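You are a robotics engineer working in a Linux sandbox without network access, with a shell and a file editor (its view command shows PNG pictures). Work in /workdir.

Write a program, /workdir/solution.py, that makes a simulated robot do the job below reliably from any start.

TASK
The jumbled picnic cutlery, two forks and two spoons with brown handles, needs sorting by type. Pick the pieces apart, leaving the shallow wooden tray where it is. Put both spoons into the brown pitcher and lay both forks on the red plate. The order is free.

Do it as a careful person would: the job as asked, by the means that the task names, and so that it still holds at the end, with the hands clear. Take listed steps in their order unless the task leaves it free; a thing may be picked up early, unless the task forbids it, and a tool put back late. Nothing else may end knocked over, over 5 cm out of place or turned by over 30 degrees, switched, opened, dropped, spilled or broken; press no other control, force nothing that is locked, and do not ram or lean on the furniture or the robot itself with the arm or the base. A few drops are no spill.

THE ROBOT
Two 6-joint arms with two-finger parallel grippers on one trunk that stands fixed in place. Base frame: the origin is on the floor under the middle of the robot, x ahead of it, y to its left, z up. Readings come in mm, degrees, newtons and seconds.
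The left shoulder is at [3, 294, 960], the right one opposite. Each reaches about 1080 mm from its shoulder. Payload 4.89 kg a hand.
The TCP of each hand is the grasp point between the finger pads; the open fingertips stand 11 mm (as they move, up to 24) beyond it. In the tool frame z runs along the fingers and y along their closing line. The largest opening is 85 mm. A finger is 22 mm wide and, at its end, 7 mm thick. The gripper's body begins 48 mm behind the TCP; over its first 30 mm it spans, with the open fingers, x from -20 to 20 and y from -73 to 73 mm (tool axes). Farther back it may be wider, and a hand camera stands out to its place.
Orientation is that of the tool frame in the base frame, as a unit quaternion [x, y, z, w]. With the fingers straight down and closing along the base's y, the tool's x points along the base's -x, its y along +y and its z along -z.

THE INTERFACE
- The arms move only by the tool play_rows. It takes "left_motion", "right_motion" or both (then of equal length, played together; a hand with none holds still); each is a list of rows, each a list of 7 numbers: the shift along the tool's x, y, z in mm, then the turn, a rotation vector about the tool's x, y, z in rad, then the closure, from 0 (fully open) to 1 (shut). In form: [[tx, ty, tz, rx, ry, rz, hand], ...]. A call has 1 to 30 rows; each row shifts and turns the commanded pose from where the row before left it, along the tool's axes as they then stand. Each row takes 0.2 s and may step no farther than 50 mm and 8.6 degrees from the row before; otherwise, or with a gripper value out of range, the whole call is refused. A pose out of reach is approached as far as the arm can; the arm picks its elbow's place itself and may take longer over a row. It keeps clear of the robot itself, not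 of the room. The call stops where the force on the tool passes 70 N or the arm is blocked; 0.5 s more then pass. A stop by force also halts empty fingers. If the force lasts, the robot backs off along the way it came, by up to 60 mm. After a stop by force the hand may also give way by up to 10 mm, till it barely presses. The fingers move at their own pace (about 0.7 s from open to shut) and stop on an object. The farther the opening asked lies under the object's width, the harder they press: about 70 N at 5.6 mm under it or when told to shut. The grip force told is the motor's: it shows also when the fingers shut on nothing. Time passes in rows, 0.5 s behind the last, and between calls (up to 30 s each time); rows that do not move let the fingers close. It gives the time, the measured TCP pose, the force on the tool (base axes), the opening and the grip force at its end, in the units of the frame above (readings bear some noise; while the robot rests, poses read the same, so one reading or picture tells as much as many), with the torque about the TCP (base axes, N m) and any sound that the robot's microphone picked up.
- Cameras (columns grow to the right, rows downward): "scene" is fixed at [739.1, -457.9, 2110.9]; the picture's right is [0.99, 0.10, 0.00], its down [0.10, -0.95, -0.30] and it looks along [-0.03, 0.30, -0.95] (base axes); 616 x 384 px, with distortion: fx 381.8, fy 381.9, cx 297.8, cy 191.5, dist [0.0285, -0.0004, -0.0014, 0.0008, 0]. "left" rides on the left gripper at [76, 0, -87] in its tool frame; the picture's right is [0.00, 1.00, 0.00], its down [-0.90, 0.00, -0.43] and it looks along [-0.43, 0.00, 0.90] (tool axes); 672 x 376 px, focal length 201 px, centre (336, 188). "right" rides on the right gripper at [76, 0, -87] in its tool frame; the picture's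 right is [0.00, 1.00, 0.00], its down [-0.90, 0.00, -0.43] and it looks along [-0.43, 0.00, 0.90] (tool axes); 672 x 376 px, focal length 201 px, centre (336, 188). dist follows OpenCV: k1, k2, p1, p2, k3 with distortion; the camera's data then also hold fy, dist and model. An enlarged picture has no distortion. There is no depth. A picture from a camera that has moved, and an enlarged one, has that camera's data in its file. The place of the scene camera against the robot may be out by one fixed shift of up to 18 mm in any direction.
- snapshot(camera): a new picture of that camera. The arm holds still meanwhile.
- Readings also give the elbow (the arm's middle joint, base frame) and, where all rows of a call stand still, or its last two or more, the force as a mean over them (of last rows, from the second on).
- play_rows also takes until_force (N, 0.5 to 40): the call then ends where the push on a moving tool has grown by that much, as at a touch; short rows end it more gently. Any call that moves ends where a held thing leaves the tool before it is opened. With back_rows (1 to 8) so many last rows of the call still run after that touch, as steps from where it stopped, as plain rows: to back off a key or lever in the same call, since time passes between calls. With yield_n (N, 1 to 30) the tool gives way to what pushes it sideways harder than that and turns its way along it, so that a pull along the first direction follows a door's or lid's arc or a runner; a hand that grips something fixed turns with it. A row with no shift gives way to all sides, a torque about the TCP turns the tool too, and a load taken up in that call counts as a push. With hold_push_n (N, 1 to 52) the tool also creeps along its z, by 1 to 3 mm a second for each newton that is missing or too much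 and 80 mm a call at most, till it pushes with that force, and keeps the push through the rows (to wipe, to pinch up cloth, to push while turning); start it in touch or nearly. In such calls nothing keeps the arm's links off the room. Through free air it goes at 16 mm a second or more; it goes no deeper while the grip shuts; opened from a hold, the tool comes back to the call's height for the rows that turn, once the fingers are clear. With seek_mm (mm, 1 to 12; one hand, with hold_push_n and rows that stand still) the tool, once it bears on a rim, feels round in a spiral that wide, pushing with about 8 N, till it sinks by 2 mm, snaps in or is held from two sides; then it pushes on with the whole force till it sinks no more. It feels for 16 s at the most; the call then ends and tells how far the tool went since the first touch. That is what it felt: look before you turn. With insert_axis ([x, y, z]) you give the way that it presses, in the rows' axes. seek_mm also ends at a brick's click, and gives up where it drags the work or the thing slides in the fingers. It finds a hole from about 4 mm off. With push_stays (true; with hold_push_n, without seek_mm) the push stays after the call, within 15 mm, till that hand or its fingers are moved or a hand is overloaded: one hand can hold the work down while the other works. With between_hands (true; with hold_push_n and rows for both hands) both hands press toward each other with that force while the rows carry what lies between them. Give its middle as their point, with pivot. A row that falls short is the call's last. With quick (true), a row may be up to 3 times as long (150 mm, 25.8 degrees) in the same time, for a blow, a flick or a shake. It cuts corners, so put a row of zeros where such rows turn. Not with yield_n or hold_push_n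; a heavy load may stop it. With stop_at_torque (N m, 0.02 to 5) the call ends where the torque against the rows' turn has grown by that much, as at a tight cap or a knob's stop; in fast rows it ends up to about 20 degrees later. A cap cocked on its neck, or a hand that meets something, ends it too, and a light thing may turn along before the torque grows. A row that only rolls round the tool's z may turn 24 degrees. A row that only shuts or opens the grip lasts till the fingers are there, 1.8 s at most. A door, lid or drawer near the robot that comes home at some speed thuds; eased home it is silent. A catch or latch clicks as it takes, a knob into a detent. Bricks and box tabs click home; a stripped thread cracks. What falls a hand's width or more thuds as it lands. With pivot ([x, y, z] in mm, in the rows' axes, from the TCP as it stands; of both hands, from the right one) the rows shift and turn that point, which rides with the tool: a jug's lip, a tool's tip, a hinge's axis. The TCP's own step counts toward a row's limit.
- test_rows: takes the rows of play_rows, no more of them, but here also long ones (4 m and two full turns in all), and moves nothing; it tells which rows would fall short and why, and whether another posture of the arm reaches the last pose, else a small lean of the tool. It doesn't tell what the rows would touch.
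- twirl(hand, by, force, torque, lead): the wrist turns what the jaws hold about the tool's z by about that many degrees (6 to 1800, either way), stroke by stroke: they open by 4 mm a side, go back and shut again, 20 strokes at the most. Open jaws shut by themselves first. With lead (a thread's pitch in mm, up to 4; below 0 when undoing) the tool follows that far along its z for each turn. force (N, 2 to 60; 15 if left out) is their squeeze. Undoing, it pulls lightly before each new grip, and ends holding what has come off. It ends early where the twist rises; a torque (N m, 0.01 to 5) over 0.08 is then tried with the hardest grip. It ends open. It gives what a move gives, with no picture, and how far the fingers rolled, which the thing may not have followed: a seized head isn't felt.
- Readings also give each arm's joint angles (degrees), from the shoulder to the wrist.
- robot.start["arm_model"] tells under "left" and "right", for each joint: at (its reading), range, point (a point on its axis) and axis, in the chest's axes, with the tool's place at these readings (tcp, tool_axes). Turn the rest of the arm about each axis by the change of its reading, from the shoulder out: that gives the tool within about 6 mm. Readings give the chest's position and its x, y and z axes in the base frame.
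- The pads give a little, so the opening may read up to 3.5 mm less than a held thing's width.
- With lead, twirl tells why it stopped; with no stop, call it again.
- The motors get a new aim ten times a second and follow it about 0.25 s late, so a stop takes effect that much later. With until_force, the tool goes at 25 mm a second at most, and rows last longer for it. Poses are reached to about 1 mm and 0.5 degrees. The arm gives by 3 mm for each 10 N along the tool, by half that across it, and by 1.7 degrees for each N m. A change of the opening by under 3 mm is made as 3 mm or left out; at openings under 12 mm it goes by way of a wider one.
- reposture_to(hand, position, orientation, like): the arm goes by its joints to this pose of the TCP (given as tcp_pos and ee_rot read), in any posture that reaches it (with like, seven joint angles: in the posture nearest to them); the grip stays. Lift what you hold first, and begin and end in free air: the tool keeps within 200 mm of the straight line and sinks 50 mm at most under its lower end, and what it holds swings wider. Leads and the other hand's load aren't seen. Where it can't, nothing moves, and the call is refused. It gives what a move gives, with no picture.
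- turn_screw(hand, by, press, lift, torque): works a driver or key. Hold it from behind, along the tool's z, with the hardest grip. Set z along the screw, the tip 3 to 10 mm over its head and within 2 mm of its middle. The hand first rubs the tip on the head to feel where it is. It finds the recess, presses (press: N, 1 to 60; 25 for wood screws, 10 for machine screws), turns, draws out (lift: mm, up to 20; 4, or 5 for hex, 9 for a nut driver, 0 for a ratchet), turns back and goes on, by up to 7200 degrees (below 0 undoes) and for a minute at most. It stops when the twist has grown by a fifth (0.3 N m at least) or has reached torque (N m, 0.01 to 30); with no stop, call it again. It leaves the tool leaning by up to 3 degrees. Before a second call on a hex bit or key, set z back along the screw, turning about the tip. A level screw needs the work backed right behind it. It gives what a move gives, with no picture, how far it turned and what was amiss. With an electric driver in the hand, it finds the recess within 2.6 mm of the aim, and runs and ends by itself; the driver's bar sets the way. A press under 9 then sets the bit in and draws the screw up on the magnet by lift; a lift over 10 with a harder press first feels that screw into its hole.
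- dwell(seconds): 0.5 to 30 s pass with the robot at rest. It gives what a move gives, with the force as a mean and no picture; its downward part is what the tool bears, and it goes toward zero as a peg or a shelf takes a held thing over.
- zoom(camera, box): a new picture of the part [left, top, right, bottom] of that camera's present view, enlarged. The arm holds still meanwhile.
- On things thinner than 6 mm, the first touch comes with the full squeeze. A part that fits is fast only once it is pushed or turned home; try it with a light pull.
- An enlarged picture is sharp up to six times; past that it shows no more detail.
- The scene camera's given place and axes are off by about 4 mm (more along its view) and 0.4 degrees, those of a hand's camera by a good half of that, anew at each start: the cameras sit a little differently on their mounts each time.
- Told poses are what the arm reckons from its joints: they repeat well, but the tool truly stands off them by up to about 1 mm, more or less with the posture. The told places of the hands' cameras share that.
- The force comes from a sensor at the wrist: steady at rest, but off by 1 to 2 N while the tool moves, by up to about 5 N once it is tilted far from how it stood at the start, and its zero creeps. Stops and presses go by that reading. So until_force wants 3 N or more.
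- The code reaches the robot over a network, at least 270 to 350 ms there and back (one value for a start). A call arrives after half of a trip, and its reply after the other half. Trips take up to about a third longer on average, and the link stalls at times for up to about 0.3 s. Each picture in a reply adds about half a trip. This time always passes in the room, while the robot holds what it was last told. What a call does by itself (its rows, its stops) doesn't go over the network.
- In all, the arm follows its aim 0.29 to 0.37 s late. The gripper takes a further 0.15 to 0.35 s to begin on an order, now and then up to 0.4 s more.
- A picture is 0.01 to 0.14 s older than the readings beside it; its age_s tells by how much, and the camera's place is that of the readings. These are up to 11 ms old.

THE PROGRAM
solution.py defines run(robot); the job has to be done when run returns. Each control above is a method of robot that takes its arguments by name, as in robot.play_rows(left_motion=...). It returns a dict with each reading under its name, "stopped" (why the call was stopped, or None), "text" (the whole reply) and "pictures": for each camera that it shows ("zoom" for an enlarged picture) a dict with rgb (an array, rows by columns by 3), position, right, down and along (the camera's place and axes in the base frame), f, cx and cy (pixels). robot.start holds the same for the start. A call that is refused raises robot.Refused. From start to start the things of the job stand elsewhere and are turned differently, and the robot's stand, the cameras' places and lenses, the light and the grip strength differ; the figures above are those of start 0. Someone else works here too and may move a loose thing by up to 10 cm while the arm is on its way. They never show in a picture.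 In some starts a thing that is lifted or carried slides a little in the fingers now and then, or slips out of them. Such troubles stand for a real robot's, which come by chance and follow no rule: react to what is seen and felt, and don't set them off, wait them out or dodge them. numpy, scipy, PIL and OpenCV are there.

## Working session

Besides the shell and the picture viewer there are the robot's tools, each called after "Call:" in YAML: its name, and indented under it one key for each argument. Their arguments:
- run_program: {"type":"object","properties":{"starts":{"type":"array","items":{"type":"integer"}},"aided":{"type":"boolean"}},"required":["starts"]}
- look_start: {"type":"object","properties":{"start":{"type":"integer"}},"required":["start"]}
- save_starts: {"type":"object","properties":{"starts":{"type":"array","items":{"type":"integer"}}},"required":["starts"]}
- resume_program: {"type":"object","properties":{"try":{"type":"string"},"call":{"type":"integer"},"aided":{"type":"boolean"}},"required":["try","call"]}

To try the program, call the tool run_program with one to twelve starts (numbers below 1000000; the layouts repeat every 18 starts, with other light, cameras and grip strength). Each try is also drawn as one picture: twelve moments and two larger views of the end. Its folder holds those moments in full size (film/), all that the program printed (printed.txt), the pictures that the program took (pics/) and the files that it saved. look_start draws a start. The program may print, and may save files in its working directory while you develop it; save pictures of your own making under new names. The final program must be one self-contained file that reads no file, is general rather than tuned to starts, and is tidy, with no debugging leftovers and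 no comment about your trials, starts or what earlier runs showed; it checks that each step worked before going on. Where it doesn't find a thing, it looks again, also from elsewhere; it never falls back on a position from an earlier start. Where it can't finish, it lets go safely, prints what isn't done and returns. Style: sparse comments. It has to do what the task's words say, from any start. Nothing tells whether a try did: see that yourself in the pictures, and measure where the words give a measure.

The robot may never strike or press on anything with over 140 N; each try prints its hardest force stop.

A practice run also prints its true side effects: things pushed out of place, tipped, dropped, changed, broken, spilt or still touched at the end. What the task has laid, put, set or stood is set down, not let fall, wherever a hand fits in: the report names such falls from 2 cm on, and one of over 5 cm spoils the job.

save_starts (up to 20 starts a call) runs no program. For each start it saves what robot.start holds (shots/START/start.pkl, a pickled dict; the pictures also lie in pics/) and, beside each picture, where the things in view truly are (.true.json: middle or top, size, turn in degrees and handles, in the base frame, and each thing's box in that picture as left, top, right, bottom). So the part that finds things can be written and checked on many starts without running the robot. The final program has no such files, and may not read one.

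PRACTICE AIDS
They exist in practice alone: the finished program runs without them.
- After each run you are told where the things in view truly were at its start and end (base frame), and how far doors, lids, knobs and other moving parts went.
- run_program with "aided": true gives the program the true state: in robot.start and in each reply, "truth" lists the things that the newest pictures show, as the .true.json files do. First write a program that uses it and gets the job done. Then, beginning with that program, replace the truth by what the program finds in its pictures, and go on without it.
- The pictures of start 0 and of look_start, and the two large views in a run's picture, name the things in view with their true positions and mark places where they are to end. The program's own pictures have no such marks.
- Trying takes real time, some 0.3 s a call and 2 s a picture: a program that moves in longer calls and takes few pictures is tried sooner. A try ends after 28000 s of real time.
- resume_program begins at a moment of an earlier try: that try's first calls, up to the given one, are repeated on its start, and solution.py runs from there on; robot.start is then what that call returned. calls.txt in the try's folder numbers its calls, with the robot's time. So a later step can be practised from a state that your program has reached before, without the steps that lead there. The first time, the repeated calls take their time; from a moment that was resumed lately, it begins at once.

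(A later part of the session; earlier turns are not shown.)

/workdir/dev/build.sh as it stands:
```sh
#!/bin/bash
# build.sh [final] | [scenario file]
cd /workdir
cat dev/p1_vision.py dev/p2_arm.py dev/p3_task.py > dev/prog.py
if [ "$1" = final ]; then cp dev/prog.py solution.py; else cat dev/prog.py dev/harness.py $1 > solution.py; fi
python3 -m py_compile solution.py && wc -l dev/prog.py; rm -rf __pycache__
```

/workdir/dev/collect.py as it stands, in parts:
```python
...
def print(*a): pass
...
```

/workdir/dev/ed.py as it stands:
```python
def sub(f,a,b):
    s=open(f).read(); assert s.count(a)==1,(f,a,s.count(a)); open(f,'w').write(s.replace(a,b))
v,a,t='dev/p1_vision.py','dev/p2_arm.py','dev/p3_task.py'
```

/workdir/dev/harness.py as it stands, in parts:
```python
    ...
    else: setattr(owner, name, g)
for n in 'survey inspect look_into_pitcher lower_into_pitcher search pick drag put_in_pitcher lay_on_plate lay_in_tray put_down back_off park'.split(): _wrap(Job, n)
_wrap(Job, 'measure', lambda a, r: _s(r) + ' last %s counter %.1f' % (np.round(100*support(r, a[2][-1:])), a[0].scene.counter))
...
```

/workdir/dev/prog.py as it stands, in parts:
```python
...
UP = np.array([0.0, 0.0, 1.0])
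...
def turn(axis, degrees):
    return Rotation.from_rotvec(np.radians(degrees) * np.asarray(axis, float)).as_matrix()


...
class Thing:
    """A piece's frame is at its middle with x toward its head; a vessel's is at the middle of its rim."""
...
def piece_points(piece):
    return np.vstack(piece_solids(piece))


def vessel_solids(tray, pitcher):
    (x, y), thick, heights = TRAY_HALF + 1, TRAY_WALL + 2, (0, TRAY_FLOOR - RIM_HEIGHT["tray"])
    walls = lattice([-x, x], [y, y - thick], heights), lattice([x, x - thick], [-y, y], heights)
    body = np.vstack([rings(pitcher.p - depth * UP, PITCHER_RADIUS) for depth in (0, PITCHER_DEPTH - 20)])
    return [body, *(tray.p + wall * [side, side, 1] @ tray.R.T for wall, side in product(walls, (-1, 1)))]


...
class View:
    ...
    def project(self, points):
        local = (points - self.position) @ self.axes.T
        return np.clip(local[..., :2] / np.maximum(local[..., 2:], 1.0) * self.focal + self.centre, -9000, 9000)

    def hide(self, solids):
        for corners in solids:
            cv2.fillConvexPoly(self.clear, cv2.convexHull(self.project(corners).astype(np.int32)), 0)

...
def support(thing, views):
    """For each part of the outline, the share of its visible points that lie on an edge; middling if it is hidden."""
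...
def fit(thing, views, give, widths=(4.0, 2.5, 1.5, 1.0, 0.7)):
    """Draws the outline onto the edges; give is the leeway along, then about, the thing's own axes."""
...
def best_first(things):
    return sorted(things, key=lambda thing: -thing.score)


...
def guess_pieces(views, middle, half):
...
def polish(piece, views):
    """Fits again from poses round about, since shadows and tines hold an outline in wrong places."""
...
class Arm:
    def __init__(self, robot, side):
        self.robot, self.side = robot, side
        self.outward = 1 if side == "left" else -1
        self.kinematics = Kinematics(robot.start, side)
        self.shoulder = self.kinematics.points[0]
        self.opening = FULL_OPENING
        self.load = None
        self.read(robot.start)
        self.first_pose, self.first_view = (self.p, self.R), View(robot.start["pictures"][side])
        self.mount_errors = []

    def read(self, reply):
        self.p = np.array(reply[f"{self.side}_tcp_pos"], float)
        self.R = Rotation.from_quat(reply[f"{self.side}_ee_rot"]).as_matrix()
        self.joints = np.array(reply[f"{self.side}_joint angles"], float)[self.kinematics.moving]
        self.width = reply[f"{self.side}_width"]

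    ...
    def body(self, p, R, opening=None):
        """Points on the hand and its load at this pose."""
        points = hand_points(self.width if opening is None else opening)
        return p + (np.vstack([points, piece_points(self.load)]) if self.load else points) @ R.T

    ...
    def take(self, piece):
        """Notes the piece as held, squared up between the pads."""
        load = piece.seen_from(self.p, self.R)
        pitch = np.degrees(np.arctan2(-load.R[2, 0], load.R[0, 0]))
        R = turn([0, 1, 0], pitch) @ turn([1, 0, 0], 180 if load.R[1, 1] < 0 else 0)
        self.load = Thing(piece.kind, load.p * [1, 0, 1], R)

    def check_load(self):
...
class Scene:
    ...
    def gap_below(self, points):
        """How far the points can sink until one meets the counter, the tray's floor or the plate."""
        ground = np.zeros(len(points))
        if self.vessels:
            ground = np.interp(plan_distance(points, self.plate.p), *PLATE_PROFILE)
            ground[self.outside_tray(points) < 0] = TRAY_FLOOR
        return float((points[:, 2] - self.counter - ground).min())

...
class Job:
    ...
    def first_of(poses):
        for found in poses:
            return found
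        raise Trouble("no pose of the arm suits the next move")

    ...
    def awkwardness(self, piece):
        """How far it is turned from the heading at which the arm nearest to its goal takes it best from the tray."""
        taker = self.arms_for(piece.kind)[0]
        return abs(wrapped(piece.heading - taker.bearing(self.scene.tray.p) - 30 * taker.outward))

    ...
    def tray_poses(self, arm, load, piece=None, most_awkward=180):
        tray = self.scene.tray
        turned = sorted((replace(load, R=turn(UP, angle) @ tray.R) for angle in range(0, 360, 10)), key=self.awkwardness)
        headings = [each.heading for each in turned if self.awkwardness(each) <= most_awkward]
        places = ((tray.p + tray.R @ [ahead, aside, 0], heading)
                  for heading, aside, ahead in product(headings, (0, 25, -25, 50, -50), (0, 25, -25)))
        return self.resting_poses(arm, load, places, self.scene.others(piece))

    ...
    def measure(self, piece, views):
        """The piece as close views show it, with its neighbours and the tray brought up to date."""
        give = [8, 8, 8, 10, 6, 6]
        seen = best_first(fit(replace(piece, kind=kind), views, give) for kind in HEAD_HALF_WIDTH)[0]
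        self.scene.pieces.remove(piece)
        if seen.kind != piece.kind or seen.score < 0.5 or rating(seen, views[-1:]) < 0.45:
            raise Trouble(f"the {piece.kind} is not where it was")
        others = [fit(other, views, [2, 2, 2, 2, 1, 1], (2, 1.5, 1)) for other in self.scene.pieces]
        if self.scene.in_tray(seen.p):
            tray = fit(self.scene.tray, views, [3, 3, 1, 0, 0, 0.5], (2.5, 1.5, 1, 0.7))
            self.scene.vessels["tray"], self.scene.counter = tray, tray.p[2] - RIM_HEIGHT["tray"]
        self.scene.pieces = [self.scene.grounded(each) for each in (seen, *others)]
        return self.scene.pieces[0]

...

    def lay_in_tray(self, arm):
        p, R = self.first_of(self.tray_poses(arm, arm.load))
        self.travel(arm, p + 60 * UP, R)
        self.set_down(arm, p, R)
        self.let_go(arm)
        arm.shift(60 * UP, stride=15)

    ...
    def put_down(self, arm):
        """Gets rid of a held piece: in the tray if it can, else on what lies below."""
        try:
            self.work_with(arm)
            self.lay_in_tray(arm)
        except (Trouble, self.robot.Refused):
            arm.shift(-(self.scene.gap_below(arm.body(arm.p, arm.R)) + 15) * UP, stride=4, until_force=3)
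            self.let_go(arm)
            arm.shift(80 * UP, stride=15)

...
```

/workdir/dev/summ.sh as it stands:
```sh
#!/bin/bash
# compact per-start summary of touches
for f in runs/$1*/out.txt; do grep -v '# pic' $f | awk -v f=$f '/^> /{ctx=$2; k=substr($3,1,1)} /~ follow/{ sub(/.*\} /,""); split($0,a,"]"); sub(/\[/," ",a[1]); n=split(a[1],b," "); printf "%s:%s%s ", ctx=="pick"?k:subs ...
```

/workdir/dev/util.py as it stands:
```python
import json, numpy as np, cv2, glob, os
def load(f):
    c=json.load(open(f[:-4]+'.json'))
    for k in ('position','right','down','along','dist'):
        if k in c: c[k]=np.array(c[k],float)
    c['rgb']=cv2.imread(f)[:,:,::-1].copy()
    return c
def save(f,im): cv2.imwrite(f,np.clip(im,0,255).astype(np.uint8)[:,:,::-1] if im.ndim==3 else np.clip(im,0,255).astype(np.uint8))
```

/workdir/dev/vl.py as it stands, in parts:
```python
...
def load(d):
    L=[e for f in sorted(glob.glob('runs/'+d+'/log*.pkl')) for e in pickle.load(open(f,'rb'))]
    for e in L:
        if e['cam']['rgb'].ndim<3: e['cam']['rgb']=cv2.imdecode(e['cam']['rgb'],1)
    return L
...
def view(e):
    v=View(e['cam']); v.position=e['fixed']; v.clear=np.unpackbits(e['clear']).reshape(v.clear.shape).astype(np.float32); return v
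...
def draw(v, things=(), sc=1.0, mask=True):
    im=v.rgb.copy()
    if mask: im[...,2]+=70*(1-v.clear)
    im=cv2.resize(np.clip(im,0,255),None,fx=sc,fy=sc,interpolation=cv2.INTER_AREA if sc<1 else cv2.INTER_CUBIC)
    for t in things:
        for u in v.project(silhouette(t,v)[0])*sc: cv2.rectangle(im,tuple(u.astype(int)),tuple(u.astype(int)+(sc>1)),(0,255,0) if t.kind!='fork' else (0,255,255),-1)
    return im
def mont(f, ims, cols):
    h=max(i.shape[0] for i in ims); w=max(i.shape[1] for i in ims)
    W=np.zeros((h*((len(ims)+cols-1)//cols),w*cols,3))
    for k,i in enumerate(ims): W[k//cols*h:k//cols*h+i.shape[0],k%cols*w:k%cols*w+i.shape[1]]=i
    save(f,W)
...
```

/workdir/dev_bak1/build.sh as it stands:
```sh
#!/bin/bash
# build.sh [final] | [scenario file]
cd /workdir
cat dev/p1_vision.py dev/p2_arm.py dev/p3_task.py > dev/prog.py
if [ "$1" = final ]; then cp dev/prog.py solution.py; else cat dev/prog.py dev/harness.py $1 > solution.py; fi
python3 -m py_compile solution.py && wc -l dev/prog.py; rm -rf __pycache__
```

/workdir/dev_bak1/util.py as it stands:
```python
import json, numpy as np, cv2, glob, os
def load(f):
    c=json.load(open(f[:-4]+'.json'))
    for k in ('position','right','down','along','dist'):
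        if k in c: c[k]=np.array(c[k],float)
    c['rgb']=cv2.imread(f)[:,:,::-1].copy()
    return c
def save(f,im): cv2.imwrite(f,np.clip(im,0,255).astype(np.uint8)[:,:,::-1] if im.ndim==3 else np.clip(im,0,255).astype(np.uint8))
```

```bash
cd /workdir && python3 - <<'E'
exec(open('dev/ed.py').read())
sub(t,'''        others = [fit(other, views, [2, 2, 2, 2, 1, 1], (2, 1.5, 1)) for other in self.scene.pieces]
''','''        others = [replace(fit(other, views, [2, 2, 2, 2, 1, 1], (2, 1.5, 1)), score=other.score)
                  for other in self.scene.pieces]
''')
sub(t,'''    def lay_in_tray(self, arm):
        p, R = self.first_of(self.tray_poses(arm, arm.load))
''','''    def lay_aside(self, arm):
        """Lays the held piece in the tray, or else back where it was taken."""
        p, R = next(self.tray_poses(arm, arm.load), arm.taken_at)
        p = p - min(self.scene.gap_below(arm.body(p, R)), 0) * UP
''')
s=open(t).read().replace('lay_in_tray','lay_aside'); open(t,'w').write(s)
sub(a,"        self.load = None\n","        self.load = self.taken_at = None\n")
sub(a,"        self.load = Thing(piece.kind, load.p * [1, 0, 1], R)\n","        self.load, self.taken_at = Thing(piece.kind, load.p * [1, 0, 1], R), (self.p, self.R)\n")
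sub(t,'''"""Gets rid of a held piece: in the tray if it can, else on what lies below."""''','''"""Gets rid of a held piece, if need be on what lies below."""''')
sub(t,'''        turned = sorted((replace(load, R=turn(UP, angle) @ tray.R) for angle in range(0, 360, 10)), key=self.awkwardness)
        headings = [each.heading for each in turned if self.awkwardness(each) <= most_awkward]
''','''        turned = sorted((replace(load, R=turn(UP, spin) @ tray.R) for spin in range(0, 360, 10)), key=self.awkwardness)
        headings = [each.heading for each in turned if self.awkwardness(each) <= most_awkward]
''')
sub('dev/harness.py','lay_in_tray','lay_aside'); sub('dev/summ.sh','lay_in_tray','lay_aside')
E
dev/build.sh; awk 'length>120' dev/prog.py; python3 -m pyflakes dev/prog.py 2>&1 | head
```

```text
1331 dev/prog.py
python3.13: No module named pyflakes
```

Call:
run_program:
  starts: [18,19,20,21,22,23,29,31,32,34,35,26]
  aided: false

```text
start 18: the program ran to its end; ended at 341 s after 143 calls; force stops 0; side effects: none; picture: runs/015_start18/film.png
truly, at the start (base frame, mm): spoon middle [824.0, -67.0, 918.0], turned 21.0 degrees; brown pitcher middle [1015.0, 90.0, 985.0], turned -43.0 degrees; spoon middle [820.0, -136.0, 918.0], turned 22.0 degrees; fork middle [824.0, -66.0, 908.0], turned -3.0 degrees; enamel plate middle [878.0, -399.0, 903.0], turned -166.0 degrees; fork middle [820.0, -136.0, 908.0], turned -3.0 degrees
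truly, at the end (base frame, mm): spoon middle [1004.0, 101.0, 975.0], turned -154.0 degrees; brown pitcher middle [1015.0, 90.0, 985.0], turned -43.0 degrees; spoon middle [992.0, 117.0, 973.0], turned -151.0 degrees; fork middle [885.0, -378.0, 914.0], turned -23.0 degrees; enamel plate middle [878.0, -399.0, 903.0], turned -166.0 degrees; fork middle [870.0, -420.0, 913.0], turned -23.0 degrees; front left burner knob middle [630.0, -559.0, 905.0], turned to 0.0 degrees (shut 0.0, open 160.0)
truly, parts that move: pan cabinet drawer slides from 0 (shut) to 395 (open) mm: 0 at the start, 0 to 0 on the way, 0 at the end; front left burner knob turns from 0 (shut) to 160 (open) degrees: 0 at the start, 0 to 0 on the way, 0 at the end; back left burner knob turns from 0 (shut) to 160 (open) degrees: 0 at the start, 0 to 0 on the way, 0 at the end; linen cabinet top drawer slides from 0 (shut) to 395 (open) mm: 61 at the start, 61 to 61 on the way, 61 at the end
Both spoons are in the pitcher and both forks lie on the plate.

start 19: the program ran to its end; ended at 400 s after 176 calls; force stops 0; side effects: none; picture: runs/015_start19/film.png
truly, at the start (base frame, mm): spoon middle [825.0, 109.0, 925.0], turned 23.0 degrees; brown pitcher middle [1011.0, 272.0, 992.0], turned -41.0 degrees; spoon middle [824.0, 39.0, 925.0], turned 24.0 degrees; fork middle [825.0, 110.0, 915.0], turned -1.0 degrees; enamel plate middle [879.0, -201.0, 910.0], turned -179.0 degrees; fork middle [823.0, 40.0, 915.0], turned -1.0 degrees
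truly, at the end (base frame, mm): spoon middle [982.0, 289.0, 977.0], turned -22.0 degrees; brown pitcher middle [1011.0, 272.0, 992.0], turned -41.0 degrees; spoon middle [989.0, 298.0, 978.0], turned -152.0 degrees; fork middle [876.0, -222.0, 921.0], turned -11.0 degrees; enamel plate middle [879.0, -201.0, 910.0], turned -179.0 degrees; fork middle [884.0, -179.0, 921.0], turned -11.0 degrees; back left burner knob middle [646.0, -470.0, 912.0], turned to 0.0 degrees (shut 0.0, open 160.0); front left burner knob middle [648.0, -390.0, 912.0], turned to 0.0 degrees (shut 0.0, open 160.0)
truly, parts that move: back left burner knob turns from 0 (shut) to 160 (open) degrees: 0 at the start, 0 to 0 on the way, 0 at the end; front left burner knob turns from 0 (shut) to 160 (open) degrees: 0 at the start, 0 to 0 on the way, 0 at the end; pan cabinet drawer slides from 0 (shut) to 395 (open) mm: 0 at the start, 0 to 0 on the way, 0 at the end; linen cabinet top drawer slides from 0 (shut) to 395 (open) mm: 47.7 at the start, 47.7 to 47.7 on the way, 47.7 at the end
Setback: the fork is not where it was.
Setback: the spoon is not where it was.
Both spoons are in the pitcher and both forks lie on the plate.

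start 20: the program ran to its end; ended at 334 s after 143 calls; force stops 0; side effects: none; picture: runs/015_start20/film.png
truly, at the start (base frame, mm): spoon middle [746.0, 14.0, 915.0], turned 27.0 degrees; brown pitcher middle [922.0, 188.0, 982.0], turned -38.0 degrees; spoon middle [749.0, -55.0, 915.0], turned 27.0 degrees; fork middle [746.0, 15.0, 904.0], turned 2.0 degrees; enamel plate middle [894.0, -268.0, 900.0], turned -176.0 degrees; fork middle [748.0, -55.0, 904.0], turned 2.0 degrees
truly, at the end (base frame, mm): spoon middle [909.0, 198.0, 972.0], turned -152.0 degrees; brown pitcher middle [922.0, 188.0, 982.0], turned -38.0 degrees; spoon middle [897.0, 212.0, 969.0], turned -147.0 degrees; fork middle [900.0, -246.0, 910.0], turned -14.0 degrees; enamel plate middle [894.0, -268.0, 900.0], turned -176.0 degrees; fork middle [890.0, -289.0, 910.0], turned -15.0 degrees; front left burner knob middle [599.0, -494.0, 902.0], turned to 0.0 degrees (shut 0.0, open 160.0); back left burner knob middle [602.0, -574.0, 902.0], turned to 0.0 degrees (shut 0.0, open 160.0)
truly, parts that move: pan cabinet drawer slides from 0 (shut) to 395 (open) mm: 0 at the start, 0 to 0 on the way, 0 at the end; front left burner knob turns from 0 (shut) to 160 (open) degrees: 0 at the start, 0 to 0 on the way, 0 at the end; back left burner knob turns from 0 (shut) to 160 (open) degrees: 0 at the start, 0 to 0 on the way, 0 at the end; linen cabinet top drawer slides from 0 (shut) to 395 (open) mm: 0 at the start, 0 to 0 on the way, 0 at the end
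Both spoons are in the pitcher and both forks lie on the plate.

start 21: the program ran to its end; ended at 361 s after 165 calls; force stops 0; side effects: none; picture: runs/015_start21/film.png
truly, at the start (base frame, mm): spoon middle [750.0, 64.0, 918.0], turned 28.0 degrees; brown pitcher middle [923.0, 241.0, 985.0], turned -37.0 degrees; spoon middle [754.0, -5.0, 918.0], turned 28.0 degrees; fork middle [750.0, 65.0, 907.0], turned 3.0 degrees; enamel plate middle [850.0, -267.0, 903.0], turned 90.0 degrees; fork middle [754.0, -5.0, 907.0], turned 3.0 degrees
truly, at the end (base frame, mm): spoon middle [939.0, 238.0, 989.0], turned -180.0 degrees; brown pitcher middle [923.0, 241.0, 985.0], turned -37.0 degrees; spoon middle [902.0, 261.0, 969.0], turned -150.0 degrees; fork middle [856.0, -246.0, 913.0], turned -15.0 degrees; enamel plate middle [850.0, -267.0, 903.0], turned 90.0 degrees; fork middle [847.0, -289.0, 913.0], turned -14.0 degrees; front left burner knob middle [611.0, -447.0, 905.0], turned to 0.0 degrees (shut 0.0, open 160.0); back left burner knob middle [615.0, -526.0, 905.0], turned to 0.0 degrees (shut 0.0, open 160.0)
truly, parts that move: front left burner knob turns from 0 (shut) to 160 (open) degrees: 0 at the start, 0 to 0 on the way, 0 at the end; back left burner knob turns from 0 (shut) to 160 (open) degrees: 0 at the start, 0 to 0 on the way, 0 at the end; pan cabinet drawer slides from 0 (shut) to 395 (open) mm: 0 at the start, 0 to 0 on the way, 0 at the end; linen cabinet top drawer slides from 0 (shut) to 395 (open) mm: 0 at the start, 0 to 0 on the way, 0 at the end
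Setback: the fork is not where it was.
Both spoons are in the pitcher and both forks lie on the plate.

start 22: the program ran to its end; ended at 310 s after 140 calls; force stops 0; side effects: none; picture: runs/015_start22/film.png
truly, at the start (base frame, mm): spoon middle [764.0, 36.0, 910.0], turned 23.0 degrees; brown pitcher middle [950.0, 199.0, 977.0], turned -41.0 degrees; spoon middle [763.0, -34.0, 910.0], turned 24.0 degrees; fork middle [764.0, 37.0, 899.0], turned -1.0 degrees; enamel plate middle [766.0, -298.0, 895.0], turned 11.0 degrees; fork middle [762.0, -33.0, 899.0], turned -1.0 degrees
truly, at the end (base frame, mm): spoon middle [936.0, 209.0, 968.0], turned -161.0 degrees; brown pitcher middle [950.0, 199.0, 977.0], turned -41.0 degrees; spoon middle [926.0, 224.0, 965.0], turned -151.0 degrees; fork middle [772.0, -275.0, 905.0], turned -15.0 degrees; enamel plate middle [765.0, -297.0, 895.0], turned 11.0 degrees; fork middle [761.0, -318.0, 905.0], turned -15.0 degrees; front left burner knob middle [586.0, -463.0, 897.0], turned to 0.0 degrees (shut 0.0, open 160.0); back left burner knob middle [585.0, -543.0, 897.0], turned to 0.0 degrees (shut 0.0, open 160.0)
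truly, parts that move: front left burner knob turns from 0 (shut) to 160 (open) degrees: 0 at the start, 0 to 0 on the way, 0 at the end; pan cabinet drawer slides from 0 (shut) to 395 (open) mm: 0 at the start, 0 to 0 on the way, 0 at the end; linen cabinet top drawer slides from 0 (shut) to 395 (open) mm: 0 at the start, 0 to 0 on the way, 0 at the end; back left burner knob turns from 0 (shut) to 160 (open) degrees: 0 at the start, 0 to 0 on the way, 0 at the end
Both spoons are in the pitcher and both forks lie on the plate.

start 23: the program ran to its end; ended at 348 s after 153 calls; force stops 0; side effects: none; picture: runs/015_start23/film.png
truly, at the start (base frame, mm): spoon middle [787.0, -12.0, 911.0], turned 24.0 degrees; brown pitcher middle [972.0, 152.0, 978.0], turned -41.0 degrees; spoon middle [787.0, -82.0, 911.0], turned 24.0 degrees; fork middle [787.0, -12.0, 900.0], turned -1.0 degrees; enamel plate middle [840.0, -352.0, 897.0], turned 97.0 degrees; fork middle [786.0, -82.0, 900.0], turned -1.0 degrees
truly, at the end (base frame, mm): spoon middle [986.0, 201.0, 983.0], turned -173.0 degrees; brown pitcher middle [972.0, 152.0, 978.0], turned -41.0 degrees; spoon middle [981.0, 147.0, 981.0], turned 175.0 degrees; fork middle [848.0, -330.0, 907.0], turned -20.0 degrees; enamel plate middle [840.0, -352.0, 897.0], turned 97.0 degrees; fork middle [833.0, -371.0, 907.0], turned -20.0 degrees; front left burner knob middle [614.0, -512.0, 898.0], turned to 0.0 degrees (shut 0.0, open 160.0); back left burner knob middle [613.0, -592.0, 898.0], turned to 0.0 degrees (shut 0.0, open 160.0)
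truly, parts that move: pan cabinet drawer slides from 0 (shut) to 395 (open) mm: 32.4 at the start, 32.4 to 32.4 on the way, 32.4 at the end; front left burner knob turns from 0 (shut) to 160 (open) degrees: 0 at the start, 0 to 0 on the way, 0 at the end; back left burner knob turns from 0 (shut) to 160 (open) degrees: 0 at the start, 0 to 0 on the way, 0 at the end; linen cabinet top drawer slides from 0 (shut) to 395 (open) mm: 0 at the start, 0 to 0 on the way, 0 at the end
Setback: the fork is not where it was.
Both spoons are in the pitcher and both forks lie on the plate.

start 29: the program ran to its end; ended at 321 s after 140 calls; force stops 0; side effects: none; picture: runs/015_start29/film.png
truly, at the start (base frame, mm): spoon middle [748.0, 128.0, 917.0], turned 31.0 degrees; brown pitcher middle [911.0, 315.0, 984.0], turned -34.0 degrees; spoon middle [756.0, 60.0, 917.0], turned 31.0 degrees; fork middle [748.0, 129.0, 907.0], turned 6.0 degrees; enamel plate middle [831.0, -177.0, 902.0], turned -155.0 degrees; fork middle [755.0, 60.0, 907.0], turned 6.0 degrees
truly, at the end (base frame, mm): spoon middle [928.0, 313.0, 989.0], turned 179.0 degrees; brown pitcher middle [911.0, 315.0, 984.0], turned -34.0 degrees; spoon middle [888.0, 334.0, 969.0], turned -146.0 degrees; fork middle [827.0, -198.0, 913.0], turned -8.0 degrees; enamel plate middle [831.0, -177.0, 902.0], turned -155.0 degrees; fork middle [834.0, -155.0, 913.0], turned -8.0 degrees; back left burner knob middle [646.0, -468.0, 904.0], turned to 0.0 degrees (shut 0.0, open 160.0); front left burner knob middle [637.0, -389.0, 904.0], turned to 0.0 degrees (shut 0.0, open 160.0)
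truly, parts that move: back left burner knob turns from 0 (shut) to 160 (open) degrees: 0 at the start, 0 to 0 on the way, 0 at the end; front left burner knob turns from 0 (shut) to 160 (open) degrees: 0 at the start, 0 to 0 on the way, 0 at the end; pan cabinet drawer slides from 0 (shut) to 395 (open) mm: 0 at the start, 0 to 0 on the way, 0 at the end; linen cabinet top drawer slides from 0 (shut) to 395 (open) mm: 0 at the start, 0 to 0 on the way, 0 at the end
Both spoons are in the pitcher and both forks lie on the plate.

start 31: the program ran to its end; ended at 413 s after 171 calls; force stops 0; side effects: none; picture: runs/015_start31/film.png
truly, at the start (base frame, mm): spoon middle [849.0, 63.0, 925.0], turned 27.0 degrees; brown pitcher middle [1023.0, 239.0, 992.0], turned -37.0 degrees; spoon middle [853.0, -5.0, 925.0], turned 28.0 degrees; fork middle [849.0, 65.0, 914.0], turned 3.0 degrees; enamel plate middle [921.0, -252.0, 910.0], turned 90.0 degrees; fork middle [852.0, -5.0, 914.0], turned 3.0 degrees
truly, at the end (base frame, mm): spoon middle [1002.0, 260.0, 977.0], turned -154.0 degrees; brown pitcher middle [1023.0, 239.0, 992.0], turned -37.0 degrees; spoon middle [992.0, 266.0, 985.0], turned -141.0 degrees; fork middle [926.0, -230.0, 920.0], turned -14.0 degrees; enamel plate middle [921.0, -252.0, 910.0], turned 90.0 degrees; fork middle [916.0, -273.0, 920.0], turned -15.0 degrees
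truly, parts that move: pan cabinet drawer slides from 0 (shut) to 395 (open) mm: 64.3 at the start, 64.3 to 64.3 on the way, 64.3 at the end; front left burner knob turns from 0 (shut) to 160 (open) degrees: 0 at the start, 0 to 0 on the way, 0 at the end; linen cabinet top drawer slides from 0 (shut) to 395 (open) mm: 0 at the start, 0 to 0 on the way, 0 at the end; back left burner knob turns from 0 (shut) to 160 (open) degrees: 0 at the start, 0 to 0 on the way, 0 at the end
Setback: the fork is not where it was.
Both spoons are in the pitcher and both forks lie on the plate.

start 32: the program ran to its end; ended at 334 s after 140 calls; force stops 0; side effects: none; picture: runs/015_start32/film.png
truly, at the start (base frame, mm): spoon middle [732.0, 115.0, 909.0], turned 30.0 degrees; brown pitcher middle [897.0, 299.0, 976.0], turned -34.0 degrees; spoon middle [740.0, 46.0, 909.0], turned 31.0 degrees; fork middle [732.0, 115.0, 898.0], turned 6.0 degrees; enamel plate middle [860.0, -198.0, 894.0], turned 24.0 degrees; fork middle [739.0, 46.0, 898.0], turned 6.0 degrees
truly, at the end (base frame, mm): spoon middle [870.0, 311.0, 961.0], turned 45.0 degrees; brown pitcher middle [896.0, 299.0, 976.0], turned -35.0 degrees; spoon middle [904.0, 295.0, 979.0], turned -177.0 degrees; fork middle [855.0, -219.0, 904.0], turned -10.0 degrees; enamel plate middle [860.0, -198.0, 894.0], turned 24.0 degrees; fork middle [863.0, -176.0, 904.0], turned -10.0 degrees; back left burner knob middle [625.0, -482.0, 896.0], turned to 0.0 degrees (shut 0.0, open 160.0); front left burner knob middle [617.0, -402.0, 896.0], turned to 0.0 degrees (shut 0.0, open 160.0)
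truly, parts that move: back left burner knob turns from 0 (shut) to 160 (open) degrees: 0 at the start, 0 to 0 on the way, 0 at the end; front left burner knob turns from 0 (shut) to 160 (open) degrees: 0 at the start, 0 to 0 on the way, 0 at the end; pan cabinet drawer slides from 0 (shut) to 395 (open) mm: 0 at the start, 0 to 0 on the way, 0 at the end; linen cabinet top drawer slides from 0 (shut) to 395 (open) mm: 0 at the start, 0 to 0 on the way, 0 at the end
Both spoons are in the pitcher and both forks lie on the plate.

start 34: the program ran to its end; ended at 403 s after 181 calls; force stops 0; side effects: none; picture: runs/015_start34/film.png
truly, at the start (base frame, mm): spoon middle [741.0, 100.0, 911.0], turned 30.0 degrees; brown pitcher middle [907.0, 283.0, 978.0], turned -35.0 degrees; spoon middle [747.0, 31.0, 911.0], turned 30.0 degrees; fork middle [740.0, 101.0, 900.0], turned 5.0 degrees; enamel plate middle [820.0, -211.0, 896.0], turned 70.0 degrees; fork middle [747.0, 32.0, 900.0], turned 5.0 degrees
truly, at the end (base frame, mm): spoon middle [877.0, 297.0, 964.0], turned -28.0 degrees; brown pitcher middle [907.0, 283.0, 978.0], turned -35.0 degrees; spoon middle [883.0, 306.0, 963.0], turned -145.0 degrees; fork middle [824.0, -189.0, 906.0], turned -10.0 degrees; enamel plate middle [820.0, -211.0, 896.0], turned 70.0 degrees; fork middle [816.0, -231.0, 906.0], turned -10.0 degrees; back left burner knob middle [627.0, -495.0, 898.0], turned to 0.0 degrees (shut 0.0, open 160.0); front left burner knob middle [620.0, -415.0, 898.0], turned to 0.0 degrees (shut 0.0, open 160.0)
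truly, parts that move: back left burner knob turns from 0 (shut) to 160 (open) degrees: 0 at the start, 0 to 0 on the way, 0 at the end; front left burner knob turns from 0 (shut) to 160 (open) degrees: 0 at the start, 0 to 0 on the way, 0 at the end; pan cabinet drawer slides from 0 (shut) to 395 (open) mm: 0 at the start, 0 to 0 on the way, 0 at the end; linen cabinet top drawer slides from 0 (shut) to 395 (open) mm: 0 at the start, 0 to 0 on the way, 0 at the end
Setback: the fork left the fingers.
Setback: the fork is not where it was.
Both spoons are in the pitcher and both forks lie on the plate.

start 35: the program ran to its end; ended at 406 s after 171 calls; force stops 0; side effects: none; picture: runs/015_start35/film.png
truly, at the start (base frame, mm): spoon middle [900.0, 55.0, 915.0], turned 31.0 degrees; brown pitcher middle [1064.0, 241.0, 982.0], turned -34.0 degrees; spoon middle [908.0, -14.0, 915.0], turned 31.0 degrees; fork middle [900.0, 55.0, 904.0], turned 6.0 degrees; enamel plate middle [1002.0, -250.0, 900.0], turned 95.0 degrees; fork middle [908.0, -14.0, 904.0], turned 6.0 degrees
truly, at the end (base frame, mm): spoon middle [1033.0, 254.0, 969.0], turned -38.0 degrees; brown pitcher middle [1063.0, 240.0, 982.0], turned -34.0 degrees; spoon middle [1040.0, 261.0, 967.0], turned -140.0 degrees; fork middle [1007.0, -227.0, 910.0], turned -15.0 degrees; enamel plate middle [1002.0, -250.0, 900.0], turned 95.0 degrees; fork middle [998.0, -271.0, 910.0], turned -15.0 degrees
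truly, parts that move: pan cabinet drawer slides from 0 (shut) to 395 (open) mm: 78.9 at the start, 78.9 to 78.9 on the way, 78.9 at the end; front left burner knob turns from 0 (shut) to 160 (open) degrees: 0 at the start, 0 to 0 on the way, 0 at the end; linen cabinet top drawer slides from 0 (shut) to 395 (open) mm: 0 at the start, 0 to 0 on the way, 0 at the end; back left burner knob turns from 0 (shut) to 160 (open) degrees: 0 at the start, 0 to 0 on the way, 0 at the end
Setback: the fork is not where it was.
Both spoons are in the pitcher and both forks lie on the plate.

start 26: the program ran to its end; ended at 423 s after 187 calls; force stops 0; side effects: none; picture: runs/015_start26/film.png
truly, at the start (base frame, mm): spoon middle [805.0, 42.0, 918.0], turned 31.0 degrees; brown pitcher middle [968.0, 227.0, 985.0], turned -34.0 degrees; spoon middle [813.0, -27.0, 918.0], turned 31.0 degrees; fork middle [805.0, 43.0, 907.0], turned 6.0 degrees; enamel plate middle [794.0, -271.0, 903.0], turned -88.0 degrees; fork middle [812.0, -27.0, 907.0], turned 6.0 degrees
truly, at the end (base frame, mm): spoon middle [944.0, 249.0, 971.0], turned -146.0 degrees; brown pitcher middle [968.0, 227.0, 985.0], turned -34.0 degrees; spoon middle [956.0, 236.0, 977.0], turned -146.0 degrees; fork middle [788.0, -290.0, 913.0], turned -14.0 degrees; enamel plate middle [794.0, -271.0, 903.0], turned -88.0 degrees; fork middle [800.0, -250.0, 913.0], turned -15.0 degrees
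truly, parts that move: pan cabinet drawer slides from 0 (shut) to 395 (open) mm: 59.4 at the start, 59.4 to 59.4 on the way, 59.4 at the end; front left burner knob turns from 0 (shut) to 160 (open) degrees: 0 at the start, 0 to 0 on the way, 0 at the end; linen cabinet top drawer slides from 0 (shut) to 395 (open) mm: 0 at the start, 0 to 0 on the way, 0 at the end; back left burner knob turns from 0 (shut) to 160 (open) degrees: 0 at the start, 0 to 0 on the way, 0 at the end
Setback: the spoon left the fingers.
Setback: the spoon left the fingers.
Both spoons are in the pitcher and both forks lie on the plate.
```

```bash
cd /workdir; dev/summ.sh 015; for s in 19 34 26; do echo == $s; grep -v '# pic' runs/015_start$s/out.txt | grep -B3 -A5 -E '^  !! (pick|put_in|lay_on)' | cut -c1-250; done
```

```text
s:F-0.2 d40 d40 put:T12.2 L1 s:F-0.6 d41 d41 put:T13. L2 f:T4. d65 d64 lay:T16.2 f:T2.8 d66 d64 lay:T15.8 015_start18
s:F0.2 d42 d41 put:T11.1 L1 s:F0.1 d41 d40 put:T10.9 L2 BACK f:T3.3 d64 d63 lay:T17.6 DRAG BACK DRAG dra:T6.8 dra:F0.1 f:T4.5 d64 d64 lay:T16.4 015_start19
s:F0.3 d40 d40 put:T12.8 L1 s:F-0.5 d41 d40 put:T12. L2 f:T4.4 d64 d64 lay:T16.8 f:T3.6 d66 d64 lay:T16.5 015_start20
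s:F0.2 d40 d40 put:T13.2 L1 s:F0.6 d40 d39 put:T14.7 L2 BACK f:T4.1 d66 d64 lay:T16.4 DRAG dra:T5.9 dra:F0. f:T2.8 d64 d63 lay:T17.7 015_start21
s:F-0.3 d40 d40 put:T12.5 L1 s:F-0.6 d39 d39 put:T14.8 L2 f:T4.5 d66 d65 lay:T14.8 f:T3.6 d66 d64 lay:T14.4 015_start22
s:F-0.4 d39 d40 put:T13.7 L1 s:F0.2 d39 d40 put:T14.1 L2 BACK f:T7.8 d66 d64 lay:T15.8 f:T3.9 d64 d64 lay:T16.8 015_start23
s:F-0.5 BACK s:F0.5 d40 d38 put:T18.4 L1 f:T4.1 d68 d62 lay:T18.2 f:T4.8 d62 d58 lay:T24.8 DRAG dra:T6.1 dra:F-0.4 s:T5. BACK s:T4.3 d43 d43 put:T13.4 L2 015_start26
s:F0. d41 d39 put:T14.9 L1 s:F0.3 d41 d41 put:T11.4 L2 f:T3.7 d65 d60 lay:T22.9 f:T3.9 d64 d64 lay:T16.8 015_start29
s:F1. d40 d40 put:T12.1 L1 s:F0.6 d40 d40 put:T12.4 L2 BACK f:T3.4 d64 d64 lay:T16.4 DRAG dra:T5.3 dra:F0.2 f:T3. d64 d63 lay:T17.2 015_start31
s:F-0.4 d40 d40 put:T13.2 L1 s:F0.4 d40 d40 put:T10.4 L2 f:T4. d67 d65 lay:T15.4 f:T4.5 d67 d65 lay:T15.7 015_start32
s:F0. d36 d35 put:T19.9 L1 s:F1. d41 d41 put:T17.4 L2 f:T5.1 BACK BACK f:T4.4 d-77 d-76 lay:T13.6 DRAG dra:T6.7 dra:F0. f:T4.1 d62 d61 lay:T21.5 015_start34
s:F0.3 d40 d40 put:T11.8 L1 s:F0.1 d40 d40 put:T12. L2 BACK f:T3.7 d64 d64 lay:T15.6 DRAG dra:T6. dra:F0. f:T3.2 d63 d63 lay:T18.1 015_start35
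== 19
> pick fork[824.9  38.8 915.9] h-1.6 p-2.1 r-1 s0.91 Grasp(right lean25 side0 p[797.  40. 936.] open30 room29.7) t=182
  > park left t=182
  !! measure Trouble('the fork is not where it was')
  !! pick Trouble('the fork is not where it was')
> back_off t=213
> inspect [825.  73. 925.] t=217
  = find_vessel tray tray[824.5  72.9 925.5] h-1.1 p-0.0 r-0 s0.84
  = find_pieces [fork[860.3  -3.7 913.7] h3.3 p1.3 r-0 s0.92; fork[824.8 109.5 914.1] h-3.3 p1.5 r-8 s0.83]
= grasp_for_goal None
== 34
  ~ follow {'until_force': 4} True off [0.5 0.3 5.1] F [-0.8, 0.0, -0.1]
  STOPPED stopped in row 5 (right hand): the held thing left the tool; the commanded pose is now the measured one
  !! follow right to [719.  30. 992.] at [719.  30. 992.] q [  28.   34.   77.  134.   99. -159.] the fork left the fingers | stopped in row 5 (right hand): the held thing left the tool; the commanded pose is now the measured one
  !! pick Trouble('the fork left the fingers')
> back_off t=214
> inspect [743.  66. 911.] t=215
  = find_vessel tray tray[743.5  65.8 911. ] h5.4 p-0.0 r-0 s0.88
  = find_pieces [fork[740.8 102.3 893.8] h4.5 p-2.3 r-2 s0.88; fork[746.1  31.2 893.4] h19.9 p-3.1 r-1 s0.82]
= grasp_for_goal Grasp(right lean25 side0 p[713. 100. 922.] open30 room26.6)
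> pick fork[740.8 102.3 901.6] h4.5 p-2.3 r-2 s0.88 Grasp(right lean25 side0 p[713. 100. 922.] open30 room26.6) t=221
  !! measure Trouble('the fork is not where it was')
  !! pick Trouble('the fork is not where it was')
> back_off t=233
> inspect [743.  66. 911.] t=236
  = find_vessel tray tray[743.4  66.  911. ] h5.3 p-0.0 r-0 s0.87
  = find_pieces [fork[745.   31.2 897.1] h20.0 p-1.0 r0 s0.87; fork[718.7 137.5 892.7] h7.0 p-2.8 r-1 s0.90]
= grasp_for_goal None
== 26
  ~ follow {'until_force': 4} False off [-0.   0.4 -0.5] F [-0.3, -0.8, -0.7]
  STOPPED stopped in row 5 (left hand): the held thing left the tool; the commanded pose is now the measured one
  !! follow left to [ 749.  -69. 1010.] at [ 749.  -69. 1006.] q [  37.   47.   59.  126.  131. -119.] the spoon left the fingers | stopped in row 5 (left hand): the held thing left the tool; the commanded pose is now the measured one
  !! pick Trouble('the spoon left the fingers')
> back_off t=42
> inspect [810.   7. 918.] t=43
  = find_vessel tray tray[809.    7.3 918.1] h6.3 p-0.0 r0 s0.85
  = find_pieces [spoon[804.7  42.1 917.1] h30.6 p3.3 r-0 s0.85; spoon[821.5 -64.6 909.7] h12.6 p1.2 r-0 s0.83; fork[808.1 -24.4 911.8] h5.1 p-0.8 r-1 s0.79; fork[801.3  41.2 911.2] h6.4 p-0.7 r0 s0.77]
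= grasp_for_goal Grasp(left lean45 side0 p[732.  -1. 940.] open26 room3.9)
--
  ~ follow {'until_force': 4} True off [0.3 0.1 5. ] F [-0.2, -0.6, 0.3]
  STOPPED stopped in row 5 (left hand): the held thing left the tool; the commanded pose is now the measured one
  !! follow left to [743. -52. 997.] at [742. -52. 994.] q [  34.   40.   76.  152.  119. -145.] the spoon left the fingers | stopped in row 5 (left hand): the held thing left the tool; the commanded pose is now the measured one
  !! pick Trouble('the spoon left the fingers')
> back_off t=325
> inspect [809.   7. 918.] t=327
  = find_vessel tray tray[809.4   6.9 917.6] h6.1 p-0.0 r0 s0.85
  = find_pieces [spoon[814.2 -38.4 907.8] h7.1 p1.2 r-2 s0.70]
= grasp_for_goal Grasp(left lean45 side0 p[738. -48. 927.] open30 room16.2)
```

View /workdir/runs/015_start23/film.png

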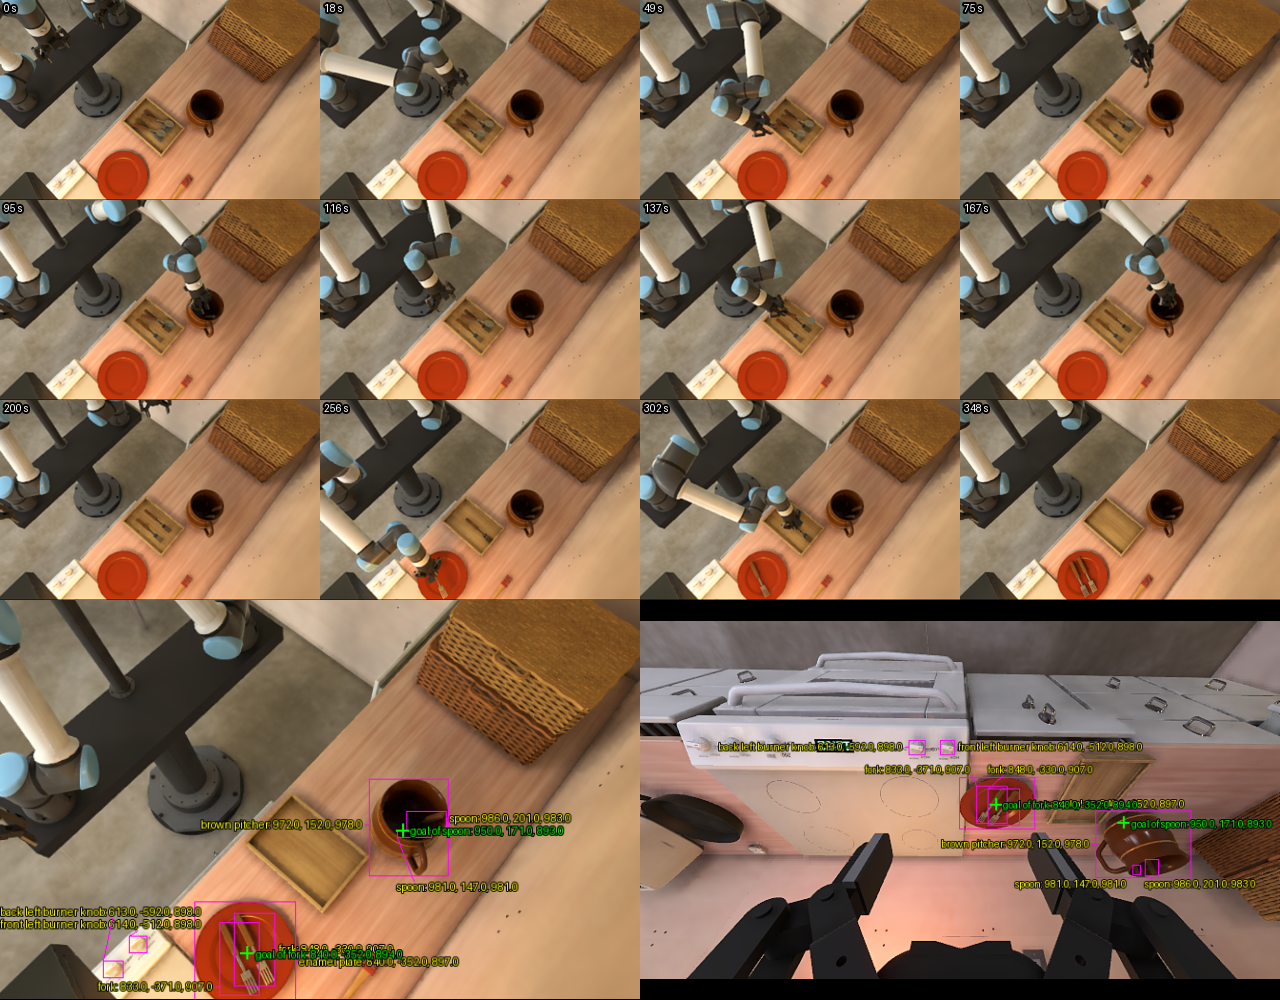

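```bash
cd /workdir && for s in 19 21 26 31 34 35; do echo == $s; grep -B4 -A10 -E '^> drag' runs/015_start$s/out.txt | grep -v grasp_for | cut -c1-220; done; echo; grep -A22 -m1 '^> back_off' runs/015_start23/out.txt | cut -c1-200
```

```text
== 19
  = find_vessel tray tray[824.1  72.7 926.4] h-1.1 p-0.0 r-0 s0.84
  = find_pieces [spoon[858.4  -3.2 915.8] h3.0 p3.4 r25 s0.81]
> drag spoon[858.4  -3.2 915.8] h3.0 p3.4 r25 s0.81 t=279
  # pic 40 call 121
  # pic 41 call 124
  !! measure Trouble('the spoon is not where it was')
  !! drag Trouble('the spoon is not where it was')
> back_off t=290
> inspect [824.  73. 926.] t=293
  # pic 42 call 128
  # pic 43 call 130
  = find_vessel tray tray[824.5  72.7 926.4] h-1.2 p-0.0 r-0 s0.85
  = find_pieces [fork[860.6  -3.8 912.9] h3.4 p0.6 r-0 s0.91]
> drag fork[860.6  -3.8 914.4] h3.4 p0.6 r-0 s0.91 t=299
  # pic 44 call 132
  # pic 45 call 135
  = measure fork[859.7  -2.3 914.3] h2.4 p-0.3 r1 s0.97 last [ 97. 100. 100.  96.] counter 898.5
  ~ follow {'until_force': 3} True off [0.4 0.5 6.8] F [-1.9, 0.3, 0.9]
  = way_out [-29.  46.   0.]
  ~ follow {'hold_push_n': 4} False off [ 1.6 -0.9  0.1] F [0.9, -0.6, 5.5]
> inspect [824.  74. 925.] t=327
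  # pic 46 call 142
  # pic 47 call 144
  = find_vessel tray tray[824.6  72.8 925.5] h-1.2 p-0.0 r-0 s0.85
== 21
  = find_vessel tray tray[753.4  28.4 918.2] h3.2 p-0.0 r-0 s0.82
  = find_pieces [fork[771.4 105.6 908.6] h2.7 p-0.5 r-8 s0.80]
> drag fork[771.4 105.6 908.6] h2.7 p-0.5 r-8 s0.80 t=264
  # pic 40 call 121
  # pic 41 call 124
  = measure fork[772.3 105.9 909.1] h4.1 p-2.0 r-4 s0.91 last [94. 99. 86. 90.] counter 891.9
  ~ follow {'until_force': 3} True off [ 0.3 -0.1  5.9] F [-0.7, -0.2, -0.3]
  = way_out [  2. -28.   0.]
  ~ follow {'hold_push_n': 4} False off [0.9 0.9 0. ] F [-1.3, 1.0, 2.3]
> inspect [753.  28. 919.] t=289
  # pic 42 call 131
  # pic 43 call 133
  = find_vessel tray tray[753.1  28.4 918.9] h3.2 p-0.0 r-0 s0.83
== 26
  = find_vessel tray tray[809.8   5.9 917.9] h6.0 p-0.0 r-0 s0.89
  = find_pieces [spoon[822.9 -66.4 907.4] h12.3 p0.9 r1 s0.90]
> drag spoon[822.9 -66.4 907.4] h12.3 p0.9 r1 s0.90 t=253
  > park right t=253
  # pic 39 call 124
  # pic 40 call 127
  = measure spoon[823.1 -64.4 907.2] h11.1 p0.9 r-0 s0.88 last [93. 99. 99. 69.] counter 890.0
  ~ follow {'until_force': 3} True off [-0.3 -0.2  6.1] F [-0.5, -0.8, 0.9]
  = way_out [-5. 27.  0.]
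  ~ follow {'hold_push_n': 4} False off [ 0.6 -1.  -0.4] F [-0.3, -2.0, 3.9]
> inspect [810.   7. 917.] t=297
  # pic 41 call 134
  # pic 42 call 136
== 31
  = find_vessel tray tray[849.3  28.9 926.3] h2.6 p0.0 r0 s0.88
  = find_pieces [fork[885.6 103.2 912. ] h3.5 p0.8 r-0 s0.85]
> drag fork[885.6 103.2 914. ] h3.5 p0.8 r-0 s0.85 t=274
  > park right t=274
  # pic 40 call 124
  # pic 41 call 127
  = measure fork[885.4 102.3 916.9] h3.7 p-1.3 r-1 s0.92 last [93. 99. 97. 93.] counter 900.2
  ~ follow {'until_force': 3} True off [0.1 0.1 5.3] F [-0.7, -0.5, 0.9]
  = way_out [  2. -28.   0.]
  ~ follow {'hold_push_n': 4} False off [0.2 0.4 0.2] F [-0.9, 0.5, 4.0]
> inspect [850.  28. 927.] t=319
  # pic 42 call 134
  # pic 43 call 136
== 34
  = find_vessel tray tray[743.2  65.9 911.7] h5.4 p-0.0 r-0 s0.87
  = find_pieces [fork[717.8 136.7 895.4] h7.1 p-2.9 r-2 s0.83]
> drag fork[717.8 136.7 902.6] h7.1 p-2.9 r-2 s0.83 t=307
  # pic 44 call 137
  # pic 45 call 140
  = measure fork[717.9 136.5 901.4] h7.4 p-1.3 r-1 s0.87 last [ 93. 100.  92.  79.] counter 884.8
  ~ follow {'until_force': 3} True off [0.  0.3 6.7] F [-0.6, 0.1, 0.7]
  = way_out [ 17. -22.   0.]
  ~ follow {'hold_push_n': 4} False off [0.3 1.1 0. ] F [-1.6, 1.0, 2.3]
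> inspect [742.  66. 912.] t=332
  # pic 46 call 147
  # pic 47 call 149
  = find_vessel tray tray[743.2  65.9 911.8] h5.4 p-0.0 r-0 s0.87
== 35
  = find_vessel tray tray[905.1  20.6 916.7] h6.4 p-0.0 r-0 s0.86
  = find_pieces [fork[922.5 101.  898.5] h5.3 p-2.7 r-0 s0.84]
> drag fork[922.5 101.  907.5] h5.3 p-2.7 r-0 s0.84 t=271
  > park right t=271
  # pic 40 call 124
  # pic 41 call 127
  = measure fork[920.   98.6 906.8] h6.0 p-1.3 r-1 s0.95 last [95. 99. 98. 94.] counter 890.2
  ~ follow {'until_force': 3} True off [0.4 0.  6. ] F [-0.1, 0.1, 2.5]
  = way_out [  3. -28.   0.]
  ~ follow {'hold_push_n': 4} False off [-0.   0.1  0. ] F [-0.2, 0.1, 4.2]
> inspect [904.  20. 917.] t=316
  # pic 42 call 134
  # pic 43 call 136

> back_off t=221
> inspect [787. -48. 911.] t=224
  # pic 28 call 89
  # pic 29 call 91
  = find_vessel tray tray[790.3 -44.8 910.6] h-0.7 p-0.0 r0 s0.87
  = find_pieces [fork[788.  -80.1 896.6] h-0.4 p-2.7 r-1 s0.89; fork[826.9 -45.  896.6] h-2.8 p-2.5 r1 s0.88]
= grasp_for_goal Grasp(right lean25 side0 p[760. -80. 922.] open30 room6.0)
> pick fork[788.  -80.1 901.4] h-0.4 p-2.7 r-1 s0.89 Grasp(right lean25 side0 p[760. -80. 922.] open30 room6.0) t=230
  # pic 30 call 93
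  # pic 31 call 96
  = measure fork[786.8 -80.3 902.8] h-1.1 p-1.8 r-1 s0.91 last [94. 99. 87. 98.] counter 885.7
  ~ follow {'until_force': 4} True off [-0.1 -0.1  7.8] F [0.3, 0.5, 1.0]
# pic 32 call 103
= check_load right [15.2 -0.7 33.4] droop 66.2 s0.84 w18.0
> lay_on_plate right t=252
  # pic 33 call 106
  = check_load right [15.8 -0.1 33.2] droop 64.3 s0.87 w18.0
  # pic 34 call 107
  = find_vessel plate plate[ 841.4 -350.7  903.7] h0.0 p-0.0 r-0 s0.99
  ~ follow {'until_force': 3} True off [ 0.   0.5 15.8] F [0.7, 0.4, 1.1]
  # pic 35 call 111
  = find_vessel plate plate[ 842.4 -350.9  903.7] h-0.0 p-0.0 r-0 s0.99
  = let_go 
```

```bash
cd /workdir && cat > dev/t41.py <<'E'
exec(open('dev/vl.py').read())
L=load('015_start19'); vs=[view(L[38]),view(L[39])]
tray=Thing('tray',np.array([824.1,72.7,926.4]),turn(UP,-1.1)); pit=Thing('pitcher',np.array([990,293,1085.]),np.eye(3))
for v in vs: v.hide(vessel_solids(tray,pit))
G=best_first(guess_pieces(vs,np.array([824,73,919.]),(150,150)))
for g in G[:10]: print(g.kind,g.p,round(g.heading,1),round(g.score,2),support(g,vs), round(polish(g,vs).score,2))
f=Thing('fork',np.array([860.6,-3.8,912.9]),turn(UP,3.4)); f=polish(f,vs); print(f.score,support(f,vs))
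ims=[]
for v in vs:
    u=v.project(piece_points(f)); lo=np.maximum(u.min(0)-30,0).astype(int)*2; hi=(u.max(0)+30).astype(int)*2
    ims+= [draw(v,x,2)[lo[1]:hi[1],lo[0]:hi[0]] for x in ([],[G[0]])]
mont('dev/x.png',ims,4)
E
python3 dev/t41.py
```

```text
fork [859.41  -3.45 914.89] 3.2 0.91 [0.92 0.99 0.99 0.88] 0.94
fork [859.31  -3.13 915.73] 2.7 0.89 [0.91 0.99 0.99 0.85] 0.94
spoon [859.53  -3.72 913.4 ] 2.7 0.79 [0.89 0.99 0.7  0.9 ] 0.81
spoon [856.82  -2.21 917.95] -0.0 0.67 [0.84 0.99 0.53 0.84] 0.69
fork [851.84   4.97 930.79] -4.4 0.62 [0.66 0.88 0.93 0.49] 0.68
fork [859.71   3.55 911.17] -3.3 0.59 [0.6  0.79 0.98 0.47] 0.79
spoon [769.22  -4.6  910.68] -1.0 0.59 [0.6  0.62 0.55 0.76] 0.62
fork [896.6    3.61 910.93] -179.3 0.58 [0.76 0.96 0.55 0.47] 0.6
fork [894.55   3.57 914.31] -179.5 0.57 [0.73 0.92 0.55 0.47] 0.61
spoon [894.49  -1.59 915.16] -178.0 0.51 [0.68 0.99 0.58 0.37] 0.52
0.9187268516171401 [0.91 0.99 0.99 0.89]
```

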